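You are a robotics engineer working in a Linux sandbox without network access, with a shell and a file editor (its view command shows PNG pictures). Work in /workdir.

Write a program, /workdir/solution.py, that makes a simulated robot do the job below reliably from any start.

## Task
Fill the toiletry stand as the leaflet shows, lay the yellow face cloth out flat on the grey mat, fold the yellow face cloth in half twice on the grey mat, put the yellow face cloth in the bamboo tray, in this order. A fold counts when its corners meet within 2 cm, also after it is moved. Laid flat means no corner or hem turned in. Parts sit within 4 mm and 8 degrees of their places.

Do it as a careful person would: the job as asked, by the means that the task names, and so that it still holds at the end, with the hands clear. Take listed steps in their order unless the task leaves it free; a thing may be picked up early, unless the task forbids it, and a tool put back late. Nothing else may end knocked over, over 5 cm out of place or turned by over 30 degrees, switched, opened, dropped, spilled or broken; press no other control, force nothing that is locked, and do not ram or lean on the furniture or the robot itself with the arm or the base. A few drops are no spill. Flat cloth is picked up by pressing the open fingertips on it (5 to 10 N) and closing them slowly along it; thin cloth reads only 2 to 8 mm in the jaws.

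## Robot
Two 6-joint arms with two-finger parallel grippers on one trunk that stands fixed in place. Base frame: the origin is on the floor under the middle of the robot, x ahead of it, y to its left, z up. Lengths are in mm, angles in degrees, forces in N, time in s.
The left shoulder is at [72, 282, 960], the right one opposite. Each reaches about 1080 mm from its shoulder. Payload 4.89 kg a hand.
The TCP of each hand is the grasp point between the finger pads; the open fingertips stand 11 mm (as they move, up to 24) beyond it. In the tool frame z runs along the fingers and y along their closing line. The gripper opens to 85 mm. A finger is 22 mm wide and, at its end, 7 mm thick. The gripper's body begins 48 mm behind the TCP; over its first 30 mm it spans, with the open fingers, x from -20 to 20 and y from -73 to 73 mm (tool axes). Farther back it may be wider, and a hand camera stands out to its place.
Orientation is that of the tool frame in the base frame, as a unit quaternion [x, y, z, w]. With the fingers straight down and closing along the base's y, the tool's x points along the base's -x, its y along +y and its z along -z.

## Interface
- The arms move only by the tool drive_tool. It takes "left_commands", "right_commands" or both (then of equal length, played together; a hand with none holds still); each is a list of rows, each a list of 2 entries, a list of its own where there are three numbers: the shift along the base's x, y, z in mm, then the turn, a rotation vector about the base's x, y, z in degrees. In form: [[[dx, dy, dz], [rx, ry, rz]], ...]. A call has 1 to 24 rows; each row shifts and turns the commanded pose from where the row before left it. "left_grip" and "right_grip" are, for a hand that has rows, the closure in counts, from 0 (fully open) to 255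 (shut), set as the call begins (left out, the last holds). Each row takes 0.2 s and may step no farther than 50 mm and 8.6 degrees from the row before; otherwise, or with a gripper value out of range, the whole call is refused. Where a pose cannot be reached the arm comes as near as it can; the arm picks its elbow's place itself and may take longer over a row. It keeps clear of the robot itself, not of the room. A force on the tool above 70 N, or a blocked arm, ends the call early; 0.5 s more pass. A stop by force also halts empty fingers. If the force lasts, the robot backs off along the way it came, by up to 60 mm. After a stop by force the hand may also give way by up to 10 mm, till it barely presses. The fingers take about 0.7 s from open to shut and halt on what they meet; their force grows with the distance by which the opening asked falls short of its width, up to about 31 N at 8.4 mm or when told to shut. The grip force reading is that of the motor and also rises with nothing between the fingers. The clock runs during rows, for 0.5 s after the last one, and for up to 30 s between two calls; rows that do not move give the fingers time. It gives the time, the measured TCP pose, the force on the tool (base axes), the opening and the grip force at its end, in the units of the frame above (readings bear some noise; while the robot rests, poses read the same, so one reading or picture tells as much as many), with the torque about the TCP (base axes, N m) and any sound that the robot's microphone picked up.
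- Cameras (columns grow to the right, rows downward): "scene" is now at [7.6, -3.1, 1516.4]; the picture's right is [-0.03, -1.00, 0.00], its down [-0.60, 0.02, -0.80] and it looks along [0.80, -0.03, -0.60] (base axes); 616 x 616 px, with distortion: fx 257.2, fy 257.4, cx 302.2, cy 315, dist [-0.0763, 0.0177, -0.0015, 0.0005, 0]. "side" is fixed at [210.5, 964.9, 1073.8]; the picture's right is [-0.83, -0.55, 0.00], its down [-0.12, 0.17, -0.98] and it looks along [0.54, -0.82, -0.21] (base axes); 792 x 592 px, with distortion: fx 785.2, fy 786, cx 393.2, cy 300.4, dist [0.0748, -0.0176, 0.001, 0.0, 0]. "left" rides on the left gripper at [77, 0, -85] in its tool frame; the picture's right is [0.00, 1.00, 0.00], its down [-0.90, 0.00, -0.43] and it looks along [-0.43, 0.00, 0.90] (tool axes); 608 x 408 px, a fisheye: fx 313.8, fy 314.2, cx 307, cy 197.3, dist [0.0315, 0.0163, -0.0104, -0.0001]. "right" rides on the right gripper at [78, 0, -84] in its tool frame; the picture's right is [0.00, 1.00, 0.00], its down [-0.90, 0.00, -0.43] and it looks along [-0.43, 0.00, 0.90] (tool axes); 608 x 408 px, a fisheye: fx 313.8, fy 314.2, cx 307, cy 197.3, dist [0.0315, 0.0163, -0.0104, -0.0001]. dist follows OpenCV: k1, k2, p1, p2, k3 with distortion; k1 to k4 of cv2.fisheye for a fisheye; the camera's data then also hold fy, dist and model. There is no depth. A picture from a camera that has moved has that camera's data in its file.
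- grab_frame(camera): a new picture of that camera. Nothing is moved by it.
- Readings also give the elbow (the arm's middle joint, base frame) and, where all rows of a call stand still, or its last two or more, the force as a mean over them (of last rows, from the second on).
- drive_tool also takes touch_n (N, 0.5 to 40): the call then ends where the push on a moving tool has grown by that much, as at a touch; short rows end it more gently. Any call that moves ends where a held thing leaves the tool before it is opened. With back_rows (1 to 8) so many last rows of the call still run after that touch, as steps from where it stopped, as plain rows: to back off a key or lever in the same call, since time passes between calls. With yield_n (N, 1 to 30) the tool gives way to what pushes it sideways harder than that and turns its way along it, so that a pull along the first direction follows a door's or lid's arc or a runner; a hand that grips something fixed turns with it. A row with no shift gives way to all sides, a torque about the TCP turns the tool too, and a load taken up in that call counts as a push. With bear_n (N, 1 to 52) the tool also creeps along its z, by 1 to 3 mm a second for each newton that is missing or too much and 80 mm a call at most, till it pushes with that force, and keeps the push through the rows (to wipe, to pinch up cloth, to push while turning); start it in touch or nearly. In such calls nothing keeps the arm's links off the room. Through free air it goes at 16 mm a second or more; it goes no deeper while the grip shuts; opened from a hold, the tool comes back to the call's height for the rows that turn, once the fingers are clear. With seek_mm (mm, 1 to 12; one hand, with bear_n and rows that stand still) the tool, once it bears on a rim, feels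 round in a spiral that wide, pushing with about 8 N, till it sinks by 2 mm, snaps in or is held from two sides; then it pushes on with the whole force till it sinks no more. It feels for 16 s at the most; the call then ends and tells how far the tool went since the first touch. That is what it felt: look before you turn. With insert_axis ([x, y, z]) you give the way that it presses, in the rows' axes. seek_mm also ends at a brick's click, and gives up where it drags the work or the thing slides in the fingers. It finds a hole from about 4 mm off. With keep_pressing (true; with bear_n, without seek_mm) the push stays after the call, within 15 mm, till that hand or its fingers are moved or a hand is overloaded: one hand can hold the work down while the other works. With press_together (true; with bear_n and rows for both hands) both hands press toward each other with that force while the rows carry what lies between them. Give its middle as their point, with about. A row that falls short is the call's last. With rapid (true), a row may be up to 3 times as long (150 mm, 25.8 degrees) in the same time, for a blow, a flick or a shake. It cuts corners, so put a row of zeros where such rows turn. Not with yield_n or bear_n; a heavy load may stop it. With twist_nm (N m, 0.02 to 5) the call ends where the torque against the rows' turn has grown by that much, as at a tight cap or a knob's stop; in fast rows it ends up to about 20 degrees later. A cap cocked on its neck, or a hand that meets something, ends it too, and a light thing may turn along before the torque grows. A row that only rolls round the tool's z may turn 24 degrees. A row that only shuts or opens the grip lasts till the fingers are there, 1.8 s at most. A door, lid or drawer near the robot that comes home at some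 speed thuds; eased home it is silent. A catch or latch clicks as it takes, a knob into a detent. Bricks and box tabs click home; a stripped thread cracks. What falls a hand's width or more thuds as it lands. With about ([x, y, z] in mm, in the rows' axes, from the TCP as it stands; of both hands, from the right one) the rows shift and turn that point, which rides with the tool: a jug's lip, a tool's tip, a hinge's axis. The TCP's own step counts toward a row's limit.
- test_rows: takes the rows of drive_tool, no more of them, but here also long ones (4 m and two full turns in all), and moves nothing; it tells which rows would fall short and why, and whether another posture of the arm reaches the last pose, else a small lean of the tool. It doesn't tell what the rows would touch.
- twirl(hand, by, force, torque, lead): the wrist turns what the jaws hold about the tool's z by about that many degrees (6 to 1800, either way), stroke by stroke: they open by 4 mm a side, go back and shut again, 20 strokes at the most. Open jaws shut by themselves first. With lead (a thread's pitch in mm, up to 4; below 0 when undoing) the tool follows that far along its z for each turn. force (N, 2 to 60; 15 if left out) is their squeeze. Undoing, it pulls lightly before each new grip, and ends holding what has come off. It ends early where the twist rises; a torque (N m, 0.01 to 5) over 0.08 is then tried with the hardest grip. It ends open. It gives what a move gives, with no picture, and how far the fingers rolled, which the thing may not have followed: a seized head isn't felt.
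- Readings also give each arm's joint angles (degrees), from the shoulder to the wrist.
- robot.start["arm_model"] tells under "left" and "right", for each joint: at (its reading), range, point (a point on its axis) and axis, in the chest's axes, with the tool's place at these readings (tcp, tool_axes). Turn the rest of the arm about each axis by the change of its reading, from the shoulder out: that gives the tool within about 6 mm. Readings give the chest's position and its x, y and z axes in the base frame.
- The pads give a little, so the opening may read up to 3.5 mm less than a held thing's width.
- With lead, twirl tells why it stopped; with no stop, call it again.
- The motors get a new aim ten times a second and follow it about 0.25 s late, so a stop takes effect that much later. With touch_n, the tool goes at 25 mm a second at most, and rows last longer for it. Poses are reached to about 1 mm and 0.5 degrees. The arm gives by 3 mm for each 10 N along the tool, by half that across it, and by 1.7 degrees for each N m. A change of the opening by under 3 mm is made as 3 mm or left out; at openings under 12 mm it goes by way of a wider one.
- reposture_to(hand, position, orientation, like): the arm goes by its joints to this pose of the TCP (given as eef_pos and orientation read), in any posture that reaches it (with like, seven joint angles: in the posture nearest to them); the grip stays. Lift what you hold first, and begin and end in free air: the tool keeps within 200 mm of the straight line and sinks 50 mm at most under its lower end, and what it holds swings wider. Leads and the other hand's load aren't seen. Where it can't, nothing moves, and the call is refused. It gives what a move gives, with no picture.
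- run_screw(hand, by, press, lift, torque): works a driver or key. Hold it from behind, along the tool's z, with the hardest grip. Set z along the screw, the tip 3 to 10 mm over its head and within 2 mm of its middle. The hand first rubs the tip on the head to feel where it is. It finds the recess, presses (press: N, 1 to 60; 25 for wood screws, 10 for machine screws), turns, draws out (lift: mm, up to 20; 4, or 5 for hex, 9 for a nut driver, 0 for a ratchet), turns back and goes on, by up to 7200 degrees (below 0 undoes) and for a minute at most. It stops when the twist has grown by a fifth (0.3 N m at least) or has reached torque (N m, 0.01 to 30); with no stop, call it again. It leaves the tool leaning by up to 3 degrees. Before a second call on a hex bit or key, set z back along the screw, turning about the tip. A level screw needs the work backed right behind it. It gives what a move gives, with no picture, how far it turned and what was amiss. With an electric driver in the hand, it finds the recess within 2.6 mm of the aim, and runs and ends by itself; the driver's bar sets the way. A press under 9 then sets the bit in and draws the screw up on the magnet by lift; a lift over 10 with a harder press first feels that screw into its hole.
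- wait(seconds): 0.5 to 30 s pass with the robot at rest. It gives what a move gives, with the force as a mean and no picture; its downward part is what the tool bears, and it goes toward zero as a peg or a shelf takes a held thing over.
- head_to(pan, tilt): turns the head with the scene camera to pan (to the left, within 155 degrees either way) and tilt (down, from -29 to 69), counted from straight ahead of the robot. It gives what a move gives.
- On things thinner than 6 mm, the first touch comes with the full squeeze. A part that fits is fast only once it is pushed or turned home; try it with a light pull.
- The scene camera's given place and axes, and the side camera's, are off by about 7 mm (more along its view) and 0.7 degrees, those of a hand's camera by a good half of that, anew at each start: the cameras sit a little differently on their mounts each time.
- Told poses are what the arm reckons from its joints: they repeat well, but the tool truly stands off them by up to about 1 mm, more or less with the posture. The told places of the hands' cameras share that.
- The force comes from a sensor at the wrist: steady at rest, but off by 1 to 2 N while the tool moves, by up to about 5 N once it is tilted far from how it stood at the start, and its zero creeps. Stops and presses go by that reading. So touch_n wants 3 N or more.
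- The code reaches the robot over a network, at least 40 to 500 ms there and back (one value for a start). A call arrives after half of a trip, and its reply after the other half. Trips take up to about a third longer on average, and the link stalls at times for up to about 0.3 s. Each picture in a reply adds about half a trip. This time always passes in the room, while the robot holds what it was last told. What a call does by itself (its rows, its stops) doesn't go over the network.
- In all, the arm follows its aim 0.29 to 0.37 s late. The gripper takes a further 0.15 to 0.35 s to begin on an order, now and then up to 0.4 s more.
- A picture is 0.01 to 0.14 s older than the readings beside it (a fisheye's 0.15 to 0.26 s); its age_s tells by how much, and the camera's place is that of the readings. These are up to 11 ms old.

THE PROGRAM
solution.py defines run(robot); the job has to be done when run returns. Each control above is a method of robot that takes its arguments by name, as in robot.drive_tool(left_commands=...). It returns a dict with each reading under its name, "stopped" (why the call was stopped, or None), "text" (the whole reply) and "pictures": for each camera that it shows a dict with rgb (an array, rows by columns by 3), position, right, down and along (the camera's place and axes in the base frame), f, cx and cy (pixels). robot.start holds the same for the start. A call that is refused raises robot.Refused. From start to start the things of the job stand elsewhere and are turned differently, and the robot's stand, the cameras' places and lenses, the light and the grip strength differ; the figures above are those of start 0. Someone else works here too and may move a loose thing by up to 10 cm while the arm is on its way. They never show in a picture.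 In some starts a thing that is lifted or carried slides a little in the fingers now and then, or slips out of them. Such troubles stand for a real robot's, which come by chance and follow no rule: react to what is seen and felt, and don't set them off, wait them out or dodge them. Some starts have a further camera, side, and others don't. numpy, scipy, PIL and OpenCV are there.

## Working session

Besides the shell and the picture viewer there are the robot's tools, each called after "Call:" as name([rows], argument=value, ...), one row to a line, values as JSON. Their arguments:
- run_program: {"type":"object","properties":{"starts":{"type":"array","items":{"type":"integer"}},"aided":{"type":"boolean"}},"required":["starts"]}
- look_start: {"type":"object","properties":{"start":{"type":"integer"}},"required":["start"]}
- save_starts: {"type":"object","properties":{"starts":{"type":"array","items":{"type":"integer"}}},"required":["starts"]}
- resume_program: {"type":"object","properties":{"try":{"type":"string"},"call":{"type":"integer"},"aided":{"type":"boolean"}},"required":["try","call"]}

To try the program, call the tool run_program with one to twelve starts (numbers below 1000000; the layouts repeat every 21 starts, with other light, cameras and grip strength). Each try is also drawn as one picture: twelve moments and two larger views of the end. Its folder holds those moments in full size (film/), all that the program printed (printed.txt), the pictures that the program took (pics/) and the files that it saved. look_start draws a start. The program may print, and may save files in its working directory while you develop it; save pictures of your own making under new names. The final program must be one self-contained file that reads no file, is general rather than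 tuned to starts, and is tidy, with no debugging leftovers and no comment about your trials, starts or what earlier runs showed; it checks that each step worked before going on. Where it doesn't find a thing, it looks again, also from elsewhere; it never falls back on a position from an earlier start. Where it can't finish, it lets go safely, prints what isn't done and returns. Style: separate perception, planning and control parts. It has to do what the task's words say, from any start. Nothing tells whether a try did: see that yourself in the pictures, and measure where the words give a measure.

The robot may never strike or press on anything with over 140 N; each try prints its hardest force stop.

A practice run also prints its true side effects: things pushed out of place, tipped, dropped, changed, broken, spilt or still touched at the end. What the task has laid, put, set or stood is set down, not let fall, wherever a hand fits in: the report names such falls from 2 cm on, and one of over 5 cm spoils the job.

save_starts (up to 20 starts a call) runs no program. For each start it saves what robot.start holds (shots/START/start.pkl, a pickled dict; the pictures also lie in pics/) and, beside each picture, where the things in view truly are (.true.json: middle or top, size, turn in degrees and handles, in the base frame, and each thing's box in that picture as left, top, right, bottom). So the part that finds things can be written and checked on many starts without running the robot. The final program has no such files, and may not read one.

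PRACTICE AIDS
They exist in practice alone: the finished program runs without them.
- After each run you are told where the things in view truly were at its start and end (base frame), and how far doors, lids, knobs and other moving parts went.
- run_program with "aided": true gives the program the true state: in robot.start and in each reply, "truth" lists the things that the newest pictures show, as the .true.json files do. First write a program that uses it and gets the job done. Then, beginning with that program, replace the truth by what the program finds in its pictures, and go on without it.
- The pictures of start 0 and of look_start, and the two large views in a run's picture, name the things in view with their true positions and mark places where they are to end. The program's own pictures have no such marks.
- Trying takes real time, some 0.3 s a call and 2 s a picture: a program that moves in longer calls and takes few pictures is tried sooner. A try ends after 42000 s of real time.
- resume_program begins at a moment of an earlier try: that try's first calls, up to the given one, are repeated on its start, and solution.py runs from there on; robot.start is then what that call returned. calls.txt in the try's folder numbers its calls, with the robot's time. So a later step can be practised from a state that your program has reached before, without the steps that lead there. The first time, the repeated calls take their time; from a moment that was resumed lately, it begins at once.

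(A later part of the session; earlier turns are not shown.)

View /tmp/m.png

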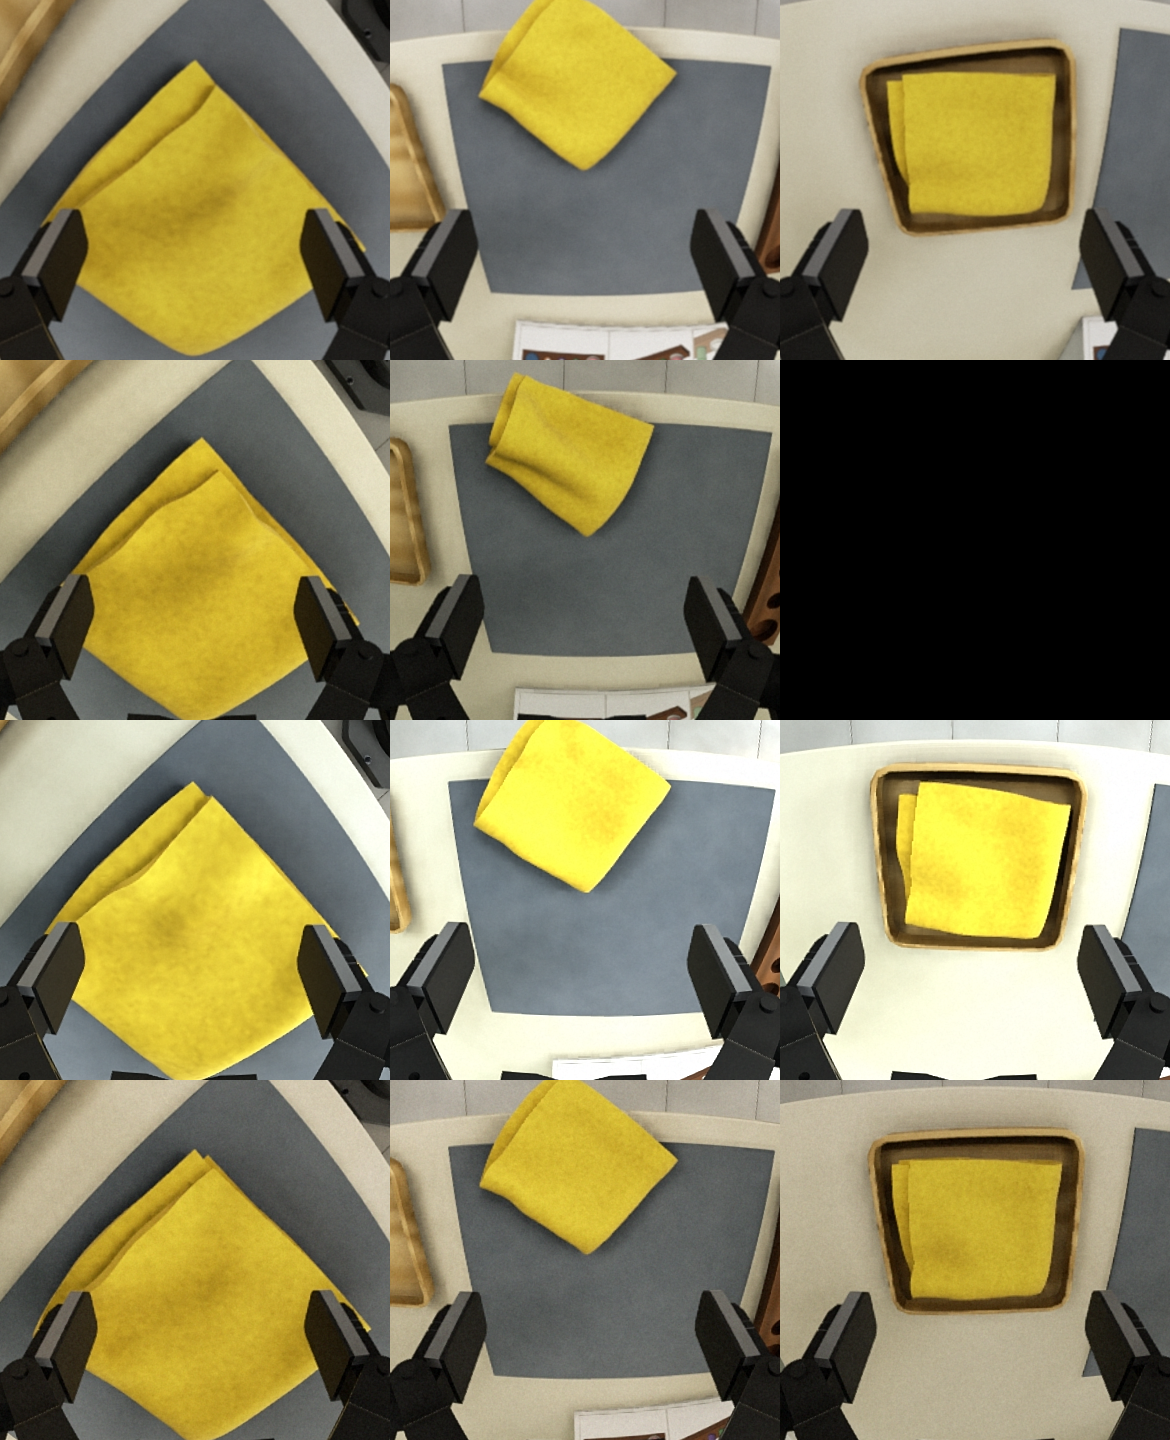

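```bash
cd /workdir; cp dev/final_110.py solution.py; ls dev dev/src; wc -l dev/src/* solution.py; ls runs | tail -30
```

```text
dev:
__pycache__
bench.py
build.py
carry.py
cl.py
cl0.py
cmpc.py
corr.py
corr2.py
corr3.py
corr4.py
crop.py
cs.py
cs2.py
cs3.py
curl.py
cv.py
draw.py
e079.txt
e080.txt
e090.txt
e098.txt
e110.txt
ed.py
ends.py
ex.py
extra.py
extra_g.py
f1.py
f1d.py
f2.py
final_080.py
final_090.py
final_098.py
final_110.py
folds.pkl
gaps.py
gl.py
gl2.py
hist.py
last.sh
lg.sh
lib0.py
mc.py
mont.py
names.py
pj.py
pn.py
pu.py
pv.py
queue.txt
res.py
rr.sh
seq.py
sl.py
sm.py
sol.py
sol_old.py
sp.py
spy.py
src
src_bak1
src_bak10
src_bak2
src_bak3
src_bak4
src_bak5
src_bak6
src_bak7
src_bak8
src_bak9
stages.py
story.py
sv.py
t1.py
t2.py
t3.py
t4.py
t5.py
t6.py
t7.py
t8.py
t9.py
t_cal.py
t_cal2.py
t_cal3.py
t_cloth0.py
t_col.py
t_edge.py
t_parts.py
t_tray.py
t_tray2.py
tail_cloth.py
tail_data.py
tail_drop.py
tail_f.py
tail_g.py
tail_h.py
tail_loop.py
tail_r.py
tail_s.py
tail_stand.py
tail_x.py
tail_y.py
tail_z.py
tops.py
tr.py
tv.py
var.py
yl.py
ym.py

dev/src:
10_base.py
15_things.py
20_view.py
22_parts.py
24_cloth.py
26_judge.py
30_plan_parts.py
32_plan_cloth.py
40_control.py
50_job.py
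52_stand.py
54_cloth.py
60_run.py
   213 dev/src/10_base.py
   105 dev/src/15_things.py
   294 dev/src/20_view.py
   235 dev/src/22_parts.py
   128 dev/src/24_cloth.py
    54 dev/src/26_judge.py
   156 dev/src/30_plan_parts.py
   271 dev/src/32_plan_cloth.py
    94 dev/src/40_control.py
    55 dev/src/50_job.py
   200 dev/src/52_stand.py
   330 dev/src/54_cloth.py
    29 dev/src/60_run.py
  2112 solution.py
  4276 total
108_start1015
109_start1015
110_start148
110_start149
110_start150
110_start151
110_start152
110_start153
110_start154
110_start155
110_start156
110_start157
110_start158
110_start159
111_start1015
112_start1015
113_start1015
114_start1015
115_start148
115_start149
115_start150
115_start151
115_start152
115_start153
115_start154
115_start155
115_start156
115_start157
115_start158
115_start159
```

```bash
cd /workdir/dev; diff -r src_bak10 src; cat build.py
```

```text
diff -r src_bak10/32_plan_cloth.py src/32_plan_cloth.py
157c157
< def plan_stretching(poses, mat, away):
---
> def plan_stretching(poses, mat, manner):
159c159,160
<     away from the robot, or toward it."""
---
>     "away" from the robot, loosely "toward" it, or turned "over". A station gives the place on the mat, the height,
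>     the share of the turn that squares the hem, and how far the fingers point away from the robot."""
163,170c164,173
<     def way(stations):
<         return {hand: [tips_at(hand, mat.to_base([x, y]) + SIDE[hand] * span / 2 * heading(90 - turn * (1 - share)),
<                                mat.z + height, np.clip(poses[hand].yaw + share * turn, -135, 135))
<                        for x, y, height, share in stations] for hand in HANDS}
< 
<     if away:
<         hanging = [(*start, 90, 0), (*(start + [-120, 0]) / 2, 220, 0.5), (-150, 0, 310, 1), (-202, 0, 294, 1)]
<         laying = [(-202, 0, 244, 1), (-132, 0, 224, 1), (48, 0, 64, 1), (98, 0, 21, 1), (113, 0, 16, 1)]
---
>     def station(hand, x, y, height, share=1.0, lean=0.0):
>         return tips_at(hand, mat.to_base([x, y]) + SIDE[hand] * span / 2 * heading(90 - turn * (1 - share)),
>                        mat.z + height, np.clip(poses[hand].yaw + share * turn, -135, 135), (lean, 0))
> 
>     if manner == "away":
>         hanging = [(*start, 90, 0), (*(start + [-120, 0]) / 2, 220, 0.5), (-150, 0, 310), (-202, 0, 294)]
>         laying = [(-202, 0, 244), (-132, 0, 224), (48, 0, 64), (98, 0, 21), (113, 0, 16)]
>     elif manner == "toward":
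>         hanging = [(*start, 94, 0), (*(start + [-60, 0]) / 2, 214, 0.5), (-80, -30, 344), (105, -45, 344)]
>         laying = [(95, -45, 294), (5, -40, 204), (-100, -15, 74), (-130, 0, 28)]
172,174c175,177
<         hanging = [(*start, 94, 0), (*(start + [-60, 0]) / 2, 214, 0.5), (-80, -30, 344, 1), (105, -45, 344, 1)]
<         laying = [(95, -45, 294, 1), (5, -40, 204, 1), (-100, -15, 74, 1), (-130, 0, 28, 1)]
<     return way(hanging), way(laying)
---
>         hanging = [(*start, 90, 0), (*(start + [20, 0]) / 2, 220, 0.5), (60, 0, 310), (160, 0, 294)]
>         laying = [(160, 0, 244), (112, 0, 224, 1, 10), (-48, 0, 74, 1, 30), (-93, 0, 30, 1, 30), (-108, 0, 13, 1, 30)]
>     return [{hand: [station(hand, *place) for place in way] for hand in HANDS} for way in (hanging, laying)]
184a188,193
> def plan_far_hem_pinch(cloth, around):
>     """A pinch of the flat cloth's far corners, or None."""
>     far_left, near_left, near_right, far_right = cloth.corner_points
>     return plan_hem_pinch(far_left, far_right, unit(near_left + near_right - far_left - far_right), around)
> 
> 
188,190c197
<     far_left, near_left, near_right, far_right = cloth.corner_points
<     inward = unit(near_left + near_right - far_left - far_right)
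<     pinch = plan_hem_pinch(far_left, far_right, inward, around)
---
>     pinch = plan_far_hem_pinch(cloth, around)
193c200,201
<     leftward = unit(near_left - near_right)
---
>     far_left, near_left, near_right, far_right = cloth.corner_points
>     inward, leftward = unit(near_left + near_right - far_left - far_right), unit(near_left - near_right)
211a220,227
> 
> 
> def plan_uncurling(quarter, top_corner, mat):
>     """The right hand's gather of the uppermost layer alone, across the hem that the second fold was held by.
>     The inner finger stays put. The corners begin with the loose one."""
>     along, inward = unit(quarter[1] - quarter[0]), unit(quarter[3] - quarter[0])
>     pose = tips_at("right", top_corner + 20 * along + 28.5 * inward, mat.z + 17, yaws_closing_along(inward, 0)[0])
>     return Pinch({"right": pose}, 40, (30.7, 21.3, 12), at_height(4.7 * inward, 0))
diff -r src_bak10/54_cloth.py src/54_cloth.py
10c10
<     PRESS = 7.0
---
>     PRESS, LIGHT_PRESS = 7.0, 3.0
125,126c125,126
<     def pinch(self, pinch, cloth):
<         """Press the open fingertips on the cloth and close them along it. Says whether all hold cloth."""
---
>     def press(self, pinch, cloth, force):
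>         """Press the open fingertips on the cloth. Says whether it was still there and they got to it."""
133c133
<         if self.arms.move(down, step=5, touch_n=self.PRESS) == "fell short":
---
>         if self.arms.move(down, step=5, touch_n=force) == "fell short":
136,137c136,137
<             self.arms.bear(hands, self.PRESS)
<             if all(self.arms.force(hand)[2] > 0.6 * self.PRESS for hand in hands):
---
>             self.arms.bear(hands, force)
>             if all(self.arms.force(hand)[2] > 0.6 * force for hand in hands):
139,141c139,152
<         for opening in pinch.gathering:
<             self.arms.move({hand: [self.arms.pose(hand).moved(pinch.advance)] for hand in hands},
<                            dict.fromkeys(hands, opening), settle=1, bear_n=self.PRESS)
---
>         return True
> 
>     def rub(self, hands, openings, advance, force):
>         """Slide the pressing fingertips through a row of openings, while the hands advance with each."""
>         for opening in openings:
>             self.arms.move({hand: [self.arms.pose(hand).moved(advance)] for hand in hands},
>                            dict.fromkeys(hands, opening), settle=1, bear_n=force)
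> 
>     def pinch(self, pinch, cloth):
>         """Press the open fingertips on the cloth and close them along it. Says whether all hold cloth."""
>         hands = list(pinch.poses)
>         if not self.press(pinch, cloth, self.PRESS):
>             return False
>         self.rub(hands, pinch.gathering, pinch.advance, self.PRESS)
184c195
<             done = self.pinch(pinch, cloth) and self.stretch(away=True)
---
>             done = self.pinch(pinch, cloth) and self.stretch("away")
199c210
<     def stretch(self, away):
---
>     def stretch(self, manner):
204c215
<         if not self.lead(plan_stretching(poses(), self.mat, away)[0], 30):
---
>         if not self.lead(plan_stretching(poses(), self.mat, manner)[0], 30):
210c221
<         return self.lead(plan_stretching(poses(), self.mat, away)[1], 25)
---
>         return self.lead(plan_stretching(poses(), self.mat, manner)[1], 25)
220c231,244
<         return pinch is None or self.pinch(pinch, cloth) and self.stretch(away=False)
---
>         return pinch is None or self.pinch(pinch, cloth) and self.stretch("toward")
> 
>     def turn_over(self, cloth):
>         """Turn the flat cloth over by its far corners. A pinch leaves a bend, and so these come to curl
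>         into the folds rather than out of them. Says whether the hands took it all the way."""
>         pinch = plan_far_hem_pinch(cloth, self.around)
>         if pinch is None:
>             self.spread(cloth)
>             return False
>         if not (self.pinch(pinch, cloth) and self.stretch("over")):
>             self.give_up_hold()
>             return False
>         self.release(HANDS, 25)
>         return True
232a257,268
> 
>     def uncurl(self, cloth):
>         """The second fold's pinch leaves the uppermost hem bent upward: bend it the other way and lay it back."""
>         toward_loose_corner = -self.mat.axes.sum(0)
>         ends = self.ends_at("right", cloth, toward_loose_corner)
>         if not judge_meeting(ends, self.WIDEST_GAP):
>             return
>         pinch = plan_uncurling(cloth.corners_from(toward_loose_corner), ends[0], self.mat)
>         if self.press(pinch, cloth, self.LIGHT_PRESS):
>             self.rub(["right"], pinch.gathering, pinch.advance, self.LIGHT_PRESS)
>             self.rub(["right"], [*pinch.gathering[-2::-1], pinch.opening], -1.2 * pinch.advance, self.LIGHT_PRESS)
>         self.arms.go("right", self.arms.pose("right").up(50), step=10)
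"""build.py [final | tail.py] : concatenate the sources into solution.py"""
import sys,glob
src=''.join(open(f).read() for f in sorted(glob.glob('/workdir/dev/src/*.py')))
open('/workdir/dev/sol.py','w').write(src)
arg=sys.argv[1] if len(sys.argv)>1 else None
if arg=='lib': sys.exit()
if arg!='final':
    if arg: src+='\n\n'+open(arg).read()
    src+="\n\nimport sys; sys.path.insert(0, '/workdir/dev')\nimport spy\nrun = spy.wrap(run, globals())\n"
open('/workdir/solution.py','w').write(src)
```

```bash
cd /workdir/dev/src_bak10; cat 10_base.py 15_things.py 26_judge.py 32_plan_cloth.py
```

```text
"""Fill the toiletry stand, then spread the face cloth, fold it twice and put it in the tray.

Lengths are in mm, angles in degrees and forces in N, all in the robot's base frame.
The parts of this file: geometry, what is known of the things, perception, planning, control, the job.
"""
from dataclasses import dataclass, replace
from functools import cached_property
from itertools import chain, combinations, product

import cv2
import numpy as np
from scipy.ndimage import gaussian_filter1d, map_coordinates, maximum_filter1d, minimum_filter1d
from scipy.optimize import least_squares
from scipy.spatial.transform import Rotation


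class Trouble(Exception):
    """The job cannot go on."""


# ======================================================================================================
# Geometry
# ======================================================================================================

HANDS = ("left", "right")
SIDE = {"left": 1, "right": -1}
OTHER = {"left": "right", "right": "left"}
FINGERS_DOWN = Rotation.from_quat([0, 1, 0, 0])
UP = np.array([0.0, 0.0, 1.0])
SQUARE_NORMALS = np.array([[1, 0], [0, 1], [-1, 0], [0, -1]])
norm = np.linalg.norm


def unit(vector):
    vector = np.asarray(vector, float)
    return vector / np.maximum(norm(vector, axis=-1, keepdims=True), 1e-9)


def heading(angle):
    angle = np.radians(angle)
    return np.stack([np.cos(angle), np.sin(angle)], -1)


def bearing(vector):
    return float(np.degrees(np.arctan2(vector[1], vector[0])))


def wrap(angle, period=360.0):
    return (angle + period / 2) % period - period / 2


def cross(a, b):
    return a[..., 0] * b[..., 1] - a[..., 1] * b[..., 0]


def left_of(vector):
    return np.stack([-vector[..., 1], vector[..., 0]], -1)


def at_height(xy, z):
    """Points of the plan, lifted to a height."""
    xy = np.asarray(xy, float)[..., :2]
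    return np.concatenate([xy, np.broadcast_to(z, xy.shape[:-1])[..., None]], -1)


def line_through(points):
    middle = points.mean(0)
    return middle, np.linalg.svd(points - middle, full_matrices=False)[2][0]


def crossing(line, other):
    (point, direction), (other_point, other_direction) = line, other
    return point + direction * cross(other_point - point, other_direction) / cross(direction, other_direction)


def tilting(lean):
    return Rotation.from_rotvec([lean[1], -lean[0], 0], degrees=True)


class Pose:
    """A hand's TCP. From fingers down and closing along y, it turns by yaw and then leans:
    the lean is a vector in the plan that says where the fingers point and by how many degrees."""

    def __init__(self, pos, yaw=0.0, lean=(0.0, 0.0)):
        self.pos, self.yaw, self.lean = np.array(pos, float), float(yaw), np.array(lean, float)

    @classmethod
    def from_reading(cls, pos, quaternion, yaw_near):
        rotation = Rotation.from_quat(quaternion)
        along = rotation.as_matrix()[:, 2]
        lean = heading(bearing(along)) * np.degrees(np.arccos(np.clip(-along[2], -1, 1)))
        yaw = (tilting(lean).inv() * rotation * FINGERS_DOWN.inv()).as_rotvec(degrees=True)[2]
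        return cls(pos, yaw_near + wrap(yaw - yaw_near), lean)

    @cached_property
    def rotation(self):
        return tilting(self.lean) * Rotation.from_euler("z", self.yaw, degrees=True) * FINGERS_DOWN

    @cached_property
    def axes(self):
        return self.rotation.as_matrix()

    def to_base(self, points):
        return self.pos + np.asarray(points, float) @ self.axes.T

    def to_tool(self, points):
        return (np.asarray(points, float) - self.pos) @ self.axes

    def moved(self, shift):
        return Pose(self.pos + shift, self.yaw, self.lean)

    def up(self, rise):
        return self.moved([0, 0, rise])

    def at(self, pos):
        return Pose(pos, self.yaw, self.lean)

    def turned(self, turn):
        return Pose.from_reading(self.pos, (turn * self.rotation).as_quat(), self.yaw)

    def toward(self, other, share):
        return Pose(self.pos + share * (other.pos - self.pos), self.yaw + share * (other.yaw - self.yaw),
                    self.lean + share * (other.lean - self.lean))


@dataclass(frozen=True)
class Rect:
    """A level rectangle: its middle, the bearing of its length, its length and width, its height."""
    centre: np.ndarray
    yaw: float
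    size: np.ndarray
    z: float

    @property
    def axes(self):
        return heading(np.array([self.yaw, self.yaw + 90]))

    def to_base(self, local):
        return self.centre + np.asarray(local, float) @ self.axes

    def to_local(self, points):
        return (np.asarray(points, float)[..., :2] - self.centre) @ self.axes.T

    def outside_by(self, points):
        """How far points lie beyond the nearest side; negative inside."""
        return (np.abs(self.to_local(points)) - self.size / 2).max(-1)

    @property
    def corners(self):
        return self.to_base(np.array([[1, 1], [-1, 1], [-1, -1], [1, -1]]) * self.size / 2)

    def rim(self, count, share=0.9):
        """Points along the four sides, and the outward normals there."""
        run = np.linspace(-share, share, count)[:, None]
        normals = np.repeat(SQUARE_NORMALS, count, axis=0)
        points = (normals + np.tile(run, (4, 1)) * left_of(normals)) * self.size / 2
        return self.to_base(points), normals @ self.axes


def enclosing_rect(points, z, yaw_near=0.0):
    """The smallest rectangle round the points, with its first axis within 45 degrees of yaw_near."""
    centre, size, yaw = cv2.minAreaRect(np.asarray(points, np.float32))
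    if abs(wrap(yaw - yaw_near, 180)) > 45:
        size = size[::-1]
    return Rect(np.array(centre), yaw_near + wrap(yaw - yaw_near, 90), np.array(size), z)


# ------------------------------------------------------------------------------------------------------
# The arms and hands
# ------------------------------------------------------------------------------------------------------

ARM_BASE = {hand: np.array([60.0, 420.0 * SIDE[hand], 960.0]) for hand in HANDS}
TOOL_LENGTH, WRIST_OFFSET, WRIST_LINK, LONGEST_SPAN = 242.0, 134.0, 100.0, 810.0
FULL_OPENING = 85.0
CAMERA_PLACE = (77.0, 0.0, -85.0)
YAW_RANGE = 155.0


def wrist_span(hand, pose):
    """The distance from shoulder to wrist that a pose needs."""
    along = pose.axes[:, 2]
    wrist = pose.pos - TOOL_LENGTH * along - ARM_BASE[hand]
    offset = np.degrees(np.arcsin(min(1.0, WRIST_OFFSET / norm(wrist[:2]))))
    outward = heading(bearing(wrist) + SIDE[hand] * offset)
    wrist = wrist - WRIST_LINK * unit(np.cross(along, at_height(left_of(outward), 0)))
    return float(np.hypot(wrist[:2] @ outward, wrist[2]))


def outward_from(hand, point):
    return unit(np.asarray(point)[:2] - ARM_BASE[hand][:2])


def yaw_is_possible(hand, point, yaw):
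    return abs(yaw - bearing(outward_from(hand, point))) <= YAW_RANGE


def within_reach(hand, pose):
    """The pose, leaning away from the robot by as much more as the arm needs to get there."""
    if wrist_span(hand, pose) <= LONGEST_SPAN:
        return pose
    outward, low, high = outward_from(hand, pose.pos), 0.0, 50.0
    for _ in range(9):
        middle = (low + high) / 2
        if wrist_span(hand, Pose(pose.pos, pose.yaw, pose.lean + middle * outward)) <= LONGEST_SPAN:
            high = middle
        else:
            low = middle
    return Pose(pose.pos, pose.yaw, pose.lean + high * outward)


def tip_length(opening):
    """How far the fingertips stand beyond the TCP."""
    return float(np.interp(opening, [0, 30, 50, 70, FULL_OPENING], [24, 23.5, 21, 16.5, 11]))


# ======================================================================================================
# What is known of the things
# ======================================================================================================

USUAL_TABLE_HEIGHT = 740.0   # where the survey begins; it measures the true height
MAT_THICKNESS = 3.0
STAND_SIZE, STAND_HEIGHT, HOLE_DEPTH = np.array([318.0, 72.0]), 22.0, 16.0
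TRAY_SIZE, TRAY_HEIGHT, TRAY_FLOOR, TRAY_WALL = np.array([195.0, 195.0]), 26.0, 6.0, 7.0
CLOTH_SIDE, CLOTH_THICKNESS = 283.0, 5.0

# Log red/green, log blue/green and log lightness, each counted from the table's.
COLOURS = {"table": (0.0, 0.0, -0.1), "mat": (-0.08, 0.16, -0.6), "walnut": (0.38, -0.33, -1.15),
           "bamboo": (0.16, -0.33, -0.3), "blue": (-0.35, 0.42, -1.0), "orange": (0.45, -0.65, -0.55),
           "purple": (0.24, 0.62, -0.65), "green": (-0.46, -0.40, -0.7), "white": (-0.04, 0.12, -0.15),
           "pink": (0.25, 0.17, -0.2)}
COLOUR_WEIGHTS = np.array([1, 1, 0.2])
CLOTH_YELLOWNESS = 0.48


@dataclass(frozen=True)
class Part:
    """A round part of the toiletry set."""
    name: str
    colour: str
    profile: tuple     # (height, radius) pairs of the coloured body
    hole: float        # its place along the stand, from the middle toward the mug's end
    seat: float        # how high its foot is above the table when it is in its place
    sinks: float       # how deep it then sits in its hole
    tip_height: float  # how high above its foot the fingertips take it
    cap: tuple = ()    # (height, radius) pairs of a white cap

    @property
    def radius(self):
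        return max(radius for _, radius in self.profile)

    @property
    def height(self):
        return max(height for height, _ in self.profile + self.cap)


SEAT = STAND_HEIGHT - HOLE_DEPTH
BOTTLE, CAP = ((0, 14), (3, 15), (59, 15), (63.3, 13.5), (69.7, 9.5)), ((69.7, 9.5), (84.5, 9.4))
MUG = Part("mug", "blue", ((0, 25), (6, 25.3), (75.3, 25.3)), 121.5, SEAT, HOLE_DEPTH, 22)
LOTION = Part("lotion bottle", "orange", BOTTLE, 59.5, SEAT, HOLE_DEPTH, 22, CAP)
SHOWER_GEL = Part("shower gel bottle", "purple", BOTTLE, 5.5, SEAT, HOLE_DEPTH, 22, CAP)
SHAMPOO = Part("shampoo bottle", "green", BOTTLE, -48.5, SEAT, HOLE_DEPTH, 22, CAP)
DISH = Part("soap dish", "white", ((0, 21), (20, 21.5), (20, 29), (33, 29)), -114.5, SEAT, HOLE_DEPTH, 19)
SOAP = Part("soap", "pink", ((0, 22), (17, 22.5), (21, 19.5)), DISH.hole, SEAT + 25.5, 7.5, 7)
LEAFLET_ORDER = (MUG, LOTION, SHOWER_GEL, SHAMPOO, DISH, SOAP)
STAND_PARTS = LEAFLET_ORDER[:-1]


@dataclass(frozen=True)
class Body:
    """A part somewhere in the room: the middle of its foot, the way its axis points, and how much of
    its height is hidden in a hole."""
    part: Part
    foot: np.ndarray
    axis: np.ndarray
    hidden: float = 0.0

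    @property
    def solids(self):
        """Points on the coloured body and, if there is one, on the cap."""
        across = unit(np.cross(self.axis, [0.6, 0.8, 0.1]))
        ring = heading(np.arange(0, 360, 12)) @ [across, np.cross(self.axis, across)]
        return [np.concatenate([self.foot + max(height, self.hidden) * self.axis + radius * ring
                                for height, radius in profile])
                for profile in (self.part.profile, self.part.cap) if profile]

    @property
    def middle(self):
        return self.foot + self.axis * self.part.height / 2

    @property
    def top(self):
        return max(solid[:, 2].max() for solid in self.solids)

    @property
    def tilt(self):
        return float(np.degrees(np.arccos(np.clip(self.axis[2], -1, 1))))

    def moved(self, shift):
        return replace(self, foot=self.foot + shift)

    def carried(self, old, new):
        """Where it is after the hand that holds it went from one pose to another."""
        return Body(self.part, new.to_base(old.to_tool(self.foot)), new.axes @ old.axes.T @ self.axis)

    def distance_to(self, points):
        along = (points - self.middle) @ self.axis
        across = norm(points - self.middle - along[:, None] * self.axis, axis=1)
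        return np.hypot(np.maximum(across - self.part.radius, 0), np.maximum(np.abs(along) - self.part.height / 2, 0))


def standing(part, xy, z):
    return Body(part, at_height(xy, z), UP)


def seated(part, stand):
    """The part in its place in the stand."""
    foot = at_height(stand.to_base([part.hole, 0]), stand.z - STAND_HEIGHT + part.seat)
    return Body(part, foot, UP, max(0.0, STAND_HEIGHT - part.seat))


def judge_flat(cloth, mat):
    """Whether the cloth lies on the mat with no corner or hem turned in."""
    return bool(cloth.is_whole and np.abs(cloth.sides - CLOTH_SIDE - 2).max() < 9 and cloth.bluntness < 9
                and cloth.waviness < 10 and mat.outside_by(cloth.corners).max() < 0)


def judge_folded(cloth, layers_deep, layers_wide):
    """Whether the outline is that of the cloth folded so often each way, with its corners together."""
    excess = cloth.size - CLOTH_SIDE / np.array([layers_deep, layers_wide])
    return bool(cloth.is_whole and -18 < excess.min() and excess.max() < 20 and cloth.bluntness < 22
                and cloth.waviness < 18)


def find_top_edge(view, corner, along, inward, z):
    """The line on which the uppermost layer ends near a corner: the innermost straight step from shade to light."""
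    depths, slopes, run = np.arange(-15, 40, 0.5), np.arange(-0.24, 0.25, 0.04), np.arange(15.0, 55.0)
    across = depths[:, None, None] + slopes[:, None] * (run - run.mean())
    probes = at_height(corner + across[..., None] * inward + run[:, None] * along, z)
    tone = np.log(view.sample(view.lightness, probes) + 6)
    steps = np.percentile(tone[3:] - tone[:-3], 30, axis=2)
    strongest = steps.max(1)
    peaks = np.flatnonzero((strongest > 0.03) & (strongest == maximum_filter1d(strongest, 7)))
    i = peaks[-1] if len(peaks) else strongest.argmax()
    return corner + depths[i:i + 4].mean() * inward + run.mean() * along, unit(along + slopes[steps[i].argmax()] * inward)


def find_layer_ends(view, corner, inward, z):
    """Where layers end at a corner of the folded cloth: first the uppermost layer's corner, then all those
    that stand out of the outline. None if the corner is not there."""
    cloth = find_cloth(view, z)
    if cloth is None or abs(cloth.depth_at(corner)) > 25:
        return None
    sides = heading(bearing(inward) + np.array([-45, 45]))
    top = crossing(find_top_edge(view, corner, *sides, z), find_top_edge(view, corner, *sides[::-1], z))
    near = np.flatnonzero(norm(cloth.outline - corner, axis=1) < 50)
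    outermost = near[(cloth.outline[near] @ inward).argmin()]
    return np.vstack([top, cloth.outline[outermost], cloth.outline[np.intersect1d(cloth.bends(5, 140), near)]])


def judge_meeting(ends, allowed_gap):
    """Whether the layers' ends at a corner all lie within a gap of each other."""
    return ends is not None and bool(norm(ends[:, None] - ends, axis=2).max() <= allowed_gap)


def judge_unmoved(view, cloth):
    """Whether the cloth under the hand still has its outline where it was."""
    outward = -left_of(unit(np.roll(cloth.outline, -8, 0) - np.roll(cloth.outline, 8, 0)))
    inside, outside = (at_height(cloth.outline + way * 12 * outward, cloth.z) for way in (-1, 1))
    near = norm(cloth.outline - view.hand_pose.pos[:2], axis=1) < 90
    visible = near & cloth.seen & (view.sample(view.clear, inside) > 0.9) & (view.sample(view.clear, outside) > 0.9)
    wrong = view.sample(view.unbleached, inside) < view.sample(view.unbleached, outside) + 0.15
    return bool((wrong & visible).sum() < 20 + 0.5 * visible.sum())


# ------------------------------------------------------------------------------------------------------
# Spreading, folding and carrying the cloth
# ------------------------------------------------------------------------------------------------------

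SHUT_TIPS = 23.0
FROM_SIDE, FROM_HEM = 16.0, 20.0    # where a corner is pinched
OVERHANG = 36.0                     # how far the folded cloth's corner is pushed over the table's edge


@dataclass(frozen=True)
class Pinch:
    """Poses just over the cloth for one hand or both and how wide the fingers begin; then the openings by
    which they gather the cloth, and how the hands advance with each of these."""
    poses: dict
    opening: float = 42.0
    gathering: tuple = (16.0,)
    advance: tuple = (0.0, 0.0, 0.0)


@dataclass(frozen=True)
class Surroundings:
    """The mat, the table's edge, and what the hands have to keep clear of."""
    mat: Rect
    edge: Edge
    bodies: list
    boxes: list

    def allows(self, hand, pose, opening):
        fingertips = pose.to_base([[0, side * opening / 2, SHUT_TIPS] for side in (1, -1)])
        return (self.edge.overhang(fingertips).max() < -10 and yaw_is_possible(hand, pose.pos, pose.yaw)
                and wrist_span(hand, pose) <= LONGEST_SPAN + 1
                and all(clearance(pose, share * opening, self.bodies, self.boxes) > 0 for share in (1, 0.5, 0)))


def tips_of(pose):
    return pose.to_base([0, 0, SHUT_TIPS])


def tips_at(hand, xy, z, yaw, lean=(0.0, 0.0)):
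    """A pose within reach that has the shut fingertips at a point."""
    tips = at_height(xy, z)
    pose = Pose(tips, yaw, lean)
    pose = within_reach(hand, pose.moved(tips - tips_of(pose)))
    return pose.moved(tips - tips_of(pose))


def level_pinch(hand, xy, z, yaw):
    """Like tips_at, but it leans sideways first to gain reach, which leaves both fingertips at one height."""
    sideways = heading(yaw) * np.sign(heading(yaw) @ outward_from(hand, xy))
    poses = [tips_at(hand, xy, z, yaw, lean * sideways) for lean in range(0, 19, 2)]
    return min(poses, key=lambda pose: slant_of(pose) + norm(pose.lean) / 10)


def slant_of(pose):
    """By how many degrees the closing line is off the level."""
    return float(np.degrees(np.arcsin(abs(pose.axes[2, 1]))))


def plan_tip_pinch(hand, tip, around, liked_yaw):
    """A pinch at a tip: across one of its hems if it looks like a true corner, else along its middle; or None."""
    grips = [(tip.pos + FROM_HEM * tip.inward, tip.inward)]
    if tip.flaw < 1.1:
        grips = [(tip.apex + FROM_SIDE * along + FROM_HEM * across, across)
                 for along, across in (tip.edges, tip.edges[::-1])]
    poses = [level_pinch(hand, place, around.mat.z + 11, yaw)
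             for place, across in grips for yaw in yaws_closing_along(across, liked_yaw)]
    poses = [pose for pose in poses if around.allows(hand, pose, Pinch.opening)]
    if not poses:
        return None
    return Pinch({hand: min(poses, key=lambda pose: abs(pose.yaw - liked_yaw) + 15 * slant_of(pose))})


def plan_first_tip(cloth, around, shunned):
    """The tip by which the right hand is to lift the cloth, and its pinch; or None."""
    def cost(tip):
        return tip.flaw + norm(tip.pos - around.mat.centre) / 150 + 2 * sum(norm(tip.pos - at) < 55 for at in shunned)

    for tip in sorted(cloth.tips, key=cost):
        pinch = plan_tip_pinch("right", tip, around, 0)
        if pinch:
            return tip, pinch
    return None


def plan_middle_pinch(cloth, around):
    """A pinch of either hand well inside the cloth, to fetch it from where its tips cannot be had; or None."""
    places = sorted((cloth.centre + cloth.outline[::40]) / 2, key=lambda place: norm(place - around.mat.centre))
    for place, yaw in product([cloth.centre] + places, (0, 45, -45, 90)):
        hand = "left" if place[1] > 0 else "right"
        pose = level_pinch(hand, place, around.mat.z + 11, yaw)
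        if cloth.depth_at(place) > Pinch.opening / 2 and around.allows(hand, pose, Pinch.opening):
            return Pinch({hand: pose})
    return None


def plan_unfurling(pose, tip, mat, tray):
    """The right hand's way to let the cloth hang from one tip, and its way to lay it across the mat,
    which ends short of the tray."""
    start, way, top = tips_of(pose)[:2], heading(-105), mat.centre + [-10, 120]
    yaw = pose.yaw + wrap(bearing(way) - bearing(-tip.inward))
    if not yaw_is_possible("right", top, yaw):
        yaw = wrap(yaw, 180)
    hanging = [tips_at("right", start + share * (top - start), mat.z + height, pose.yaw + share * (yaw - pose.yaw))
               for share, height in ((0.05, 240), (0.3, 400), (1, 384))]
    end = 350 - np.clip(20 - tray.outside_by(top + 350 * way), 0, 60)
    laying = [tips_at("right", top + run * way, mat.z + height, yaw) for run, height in ((90, 254), (230, 114), (end, 54))]
    return hanging, laying


def plan_second_tip(cloth, held, around):
    """A pinch of the left hand at the side of a cloth that the right hand holds at one end, or None."""
    if not cloth.tips:
        return None
    tail = max(cloth.tips, key=lambda tip: norm(tip.pos - held))
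    sides = [tip for tip in cloth.tips if tip is not tail and 0.7 < norm(tip.pos - held) / CLOTH_SIDE < 1.23]
    for tip in sorted(sides, key=lambda tip: 15 * tip.flaw - abs(cross(unit(tail.pos - held), tip.pos - held))):
        pinch = plan_tip_pinch("left", tip, around, 150 if tip.pos[0] > around.mat.centre[0] else 0)
        if pinch:
            return pinch
    return None


def plan_hem_pinch(left, right, inward, around):
    """A pinch across a hem by both hands, at the corners that end it; or None."""
    along, poses = unit(left - right), {}
    for hand, corner in (("left", left), ("right", right)):
        place = corner - SIDE[hand] * FROM_SIDE * along + FROM_HEM * inward
        options = [level_pinch(hand, place, around.mat.z + 9, yaw) for yaw in yaws_closing_along(inward, 90)]
        poses[hand] = next((pose for pose in options if around.allows(hand, pose, Pinch.opening)), None)
    return Pinch(poses) if all(poses.values()) else None


def plan_corner_pair(cloth, around, shunned):
    """A pinch at the two tips that most likely are neighbouring corners, or None."""
    options = []
    for pair in combinations(cloth.tips, 2):
        left, right = sorted(pair, key=lambda tip: -tip.pos[1])
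        span, skew = norm(left.apex - right.apex), abs(bearing(left.apex - right.apex) - 90)
        inward = left_of(unit(left.apex - right.apex))
        inward *= np.sign(inward @ (left.inward + right.inward))
        cost = (left.flaw + right.flaw + abs(span - CLOTH_SIDE) / 25 + cloth.bow(left, right) / 15 + 0.5 * inward[0]
                + 1.2 * sum(norm(tip.pos - at) < 55 for tip in pair for at in shunned))
        pinch = cost < 6 and skew < 55 and plan_hem_pinch(left.apex, right.apex, inward, around)
        if pinch:
            options.append((cost + skew / 60 + sum(map(slant_of, pinch.poses.values())) / 15, pinch))
    return min(options, key=lambda option: option[0])[1] if options else None


def plan_close_look(corner, inward, z):
    """A hand's pose that has its camera straight over a corner of the cloth."""
    pose = Pose(at_height(corner, z + 155), bearing(inward), -10 * inward)
    return pose.moved(pose.pos - pose.to_base(CAMERA_PLACE))


def plan_stretching(poses, mat, away):
    """The ways of both hands, as far apart as they are, to let the cloth hang and to lay it on the mat:
    away from the robot, or toward it."""
    left, right = (tips_of(poses[hand])[:2] for hand in HANDS)
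    span, turn, start = norm(left - right), wrap(90 - bearing(left - right)), mat.to_local((left + right) / 2)

    def way(stations):
        return {hand: [tips_at(hand, mat.to_base([x, y]) + SIDE[hand] * span / 2 * heading(90 - turn * (1 - share)),
                               mat.z + height, np.clip(poses[hand].yaw + share * turn, -135, 135))
                       for x, y, height, share in stations] for hand in HANDS}

    if away:
        hanging = [(*start, 90, 0), (*(start + [-120, 0]) / 2, 220, 0.5), (-150, 0, 310, 1), (-202, 0, 294, 1)]
        laying = [(-202, 0, 244, 1), (-132, 0, 224, 1), (48, 0, 64, 1), (98, 0, 21, 1), (113, 0, 16, 1)]
    else:
        hanging = [(*start, 94, 0), (*(start + [-60, 0]) / 2, 214, 0.5), (-80, -30, 344, 1), (105, -45, 344, 1)]
        laying = [(95, -45, 294, 1), (5, -40, 204, 1), (-100, -15, 74, 1), (-130, 0, 28, 1)]
    return way(hanging), way(laying)


def fold_way(hand, pose, goal, z, arc):
    """A hand's way from where it pinched to a goal. The arc gives the share of the way, the fingertips' height
    over z and how far the fingers point back toward the crease."""
    start = tips_of(pose)[:2]
    return [tips_at(hand, start + share * (goal - start), z + height, pose.yaw, lean * unit(start - goal))
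            for share, height, lean in arc]


def plan_first_fold(cloth, around):
    """The pinch of the far corners, and both hands' ways that lay them on the near ones; or None.
    They go a little to the right, since the second fold takes the inner layer farther than the outer one."""
    far_left, near_left, near_right, far_right = cloth.corner_points
    inward = unit(near_left + near_right - far_left - far_right)
    pinch = plan_hem_pinch(far_left, far_right, inward, around)
    if pinch is None:
        return None
    leftward = unit(near_left - near_right)
    goals = {"left": near_left - 57.5 * inward - (FROM_SIDE + 4.5) * leftward,
             "right": near_right - 53.5 * inward + (FROM_SIDE - 10.5) * leftward}
    arc = ((0.05, 29, 0), (0.2, 69, 0), (0.5, 99, 10), (0.8, 76, 25), (0.95, 44, 30), (1, 26, 30))
    return pinch, {hand: fold_way(hand, pinch.poses[hand], goals[hand], around.mat.z, arc) for hand in HANDS}


def plan_second_fold(cloth, around):
    """The left hand's pinch of both layers at the left end, and its way that lays it on the right end; or None.
    The hand advances as it closes, so that the inner finger stays put and does not drag the upper layer."""
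    far_left, near_left, near_right, far_right = cloth.corners
    start, end = 0.65 * near_left + 0.35 * far_left, 0.65 * near_right + 0.35 * far_right
    way = unit(end - start)
    pose = tips_at("left", start + 19 * way, around.mat.z + 11, yaws_closing_along(way, 0)[0], 9 * way)
    if not around.allows("left", pose, 50):
        return None
    arc = ((0.16, 30, -6), (0.2, 70, 0), (0.5, 105, 10), (0.8, 80, 24), (0.95, 45, 30), (1, 21, 30))
    return (Pinch({"left": pose}, 50, (38.7, 27.3, 16), at_height(7.3 * way, 0)),
            {"left": fold_way("left", pose, end - 36 * way + left_of(way), around.mat.z, arc)})


def plan_push(quarter, around):
    """The right hand's way, with the open fingertips behind the first crease, that pushes and turns the folded
    cloth till its loose corner points over the table's edge. The corners begin with that one.
    The fingers lean over the crease, so that it cannot roll up along them."""
    edge, mat, middle = around.edge, around.mat, quarter.mean(0)
    crease = (quarter[1] + quarter[2]) / 2
    turn = wrap(bearing(edge.inward) - bearing(middle - quarter[0]))
    ahead = bearing(-left_of(quarter[2] - quarter[1]))
    run = min(0.0, edge.overhang(middle) + norm(middle - quarter[0]) - OVERHANG)
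    way = heading(np.clip(wrap(ahead + turn * 0.65 - bearing(edge.inward)), -50, 50) + bearing(edge.inward))
    shift = run * way / (way @ edge.inward)
    poses = []
    for share, gap in ((0, 25), (0, 6), (0.25, 6), (0.5, 6), (0.75, 6), (1, 6)):
        yaw = ahead + share * turn
        pose = tips_at("right", middle + share * shift + (norm(crease - middle) + gap) * heading(yaw), mat.z + 7, yaw,
                       22 * heading(yaw))
        poses.append(pose.moved((SHUT_TIPS - tip_length(FULL_OPENING)) * pose.axes[:, 2]))
    return poses


def plan_edge_grip(quarter, around):
    """The right hand's pose with one finger under the loose corner and one over it; None unless it overhangs enough."""
    corner, inward = quarter[0], unit(quarter[2] - quarter[0])
    overhang = around.edge.overhang(corner)
    if overhang < OVERHANG - 5:
        return None
    place = corner + min(40, overhang + 2) * inward + 5 * left_of(inward)
    return tips_at("right", place, around.mat.z + 6, yaws_closing_along(inward, -90)[0], 60 * inward)


def plan_carry(grip, tray, mat):
    """The right hand's way to lift the folded cloth by a corner, and its way to lay it along the tray's diagonal."""
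    start, inward, length = tips_of(grip)[:2], unit(grip.lean), 170.0
    lifting = [tips_at("right", start + run * inward, mat.z + height, grip.yaw, grip.lean)
               for run, height in ((3, 39), (25, 90), (76, 158), (94, length + 55))]
    turn = wrap(tray.yaw + 25 - bearing(inward), 90) + 20
    inward, floor = heading(bearing(inward) + turn), tray.z - TRAY_HEIGHT + TRAY_FLOOR
    middle = tray.centre + 7 * left_of(inward)
    laying = [tips_at("right", middle + run * inward, floor + height, grip.yaw + turn, lean * inward)
              for run, height, lean in ((65, length + 55, 60), (65, 156, 60), (35, 128, 60), (-7, 82, 60),
                                        (-43, 41, 50), (-55, 24, 40))]
    return {"right": lifting}, {"right": laying}
```

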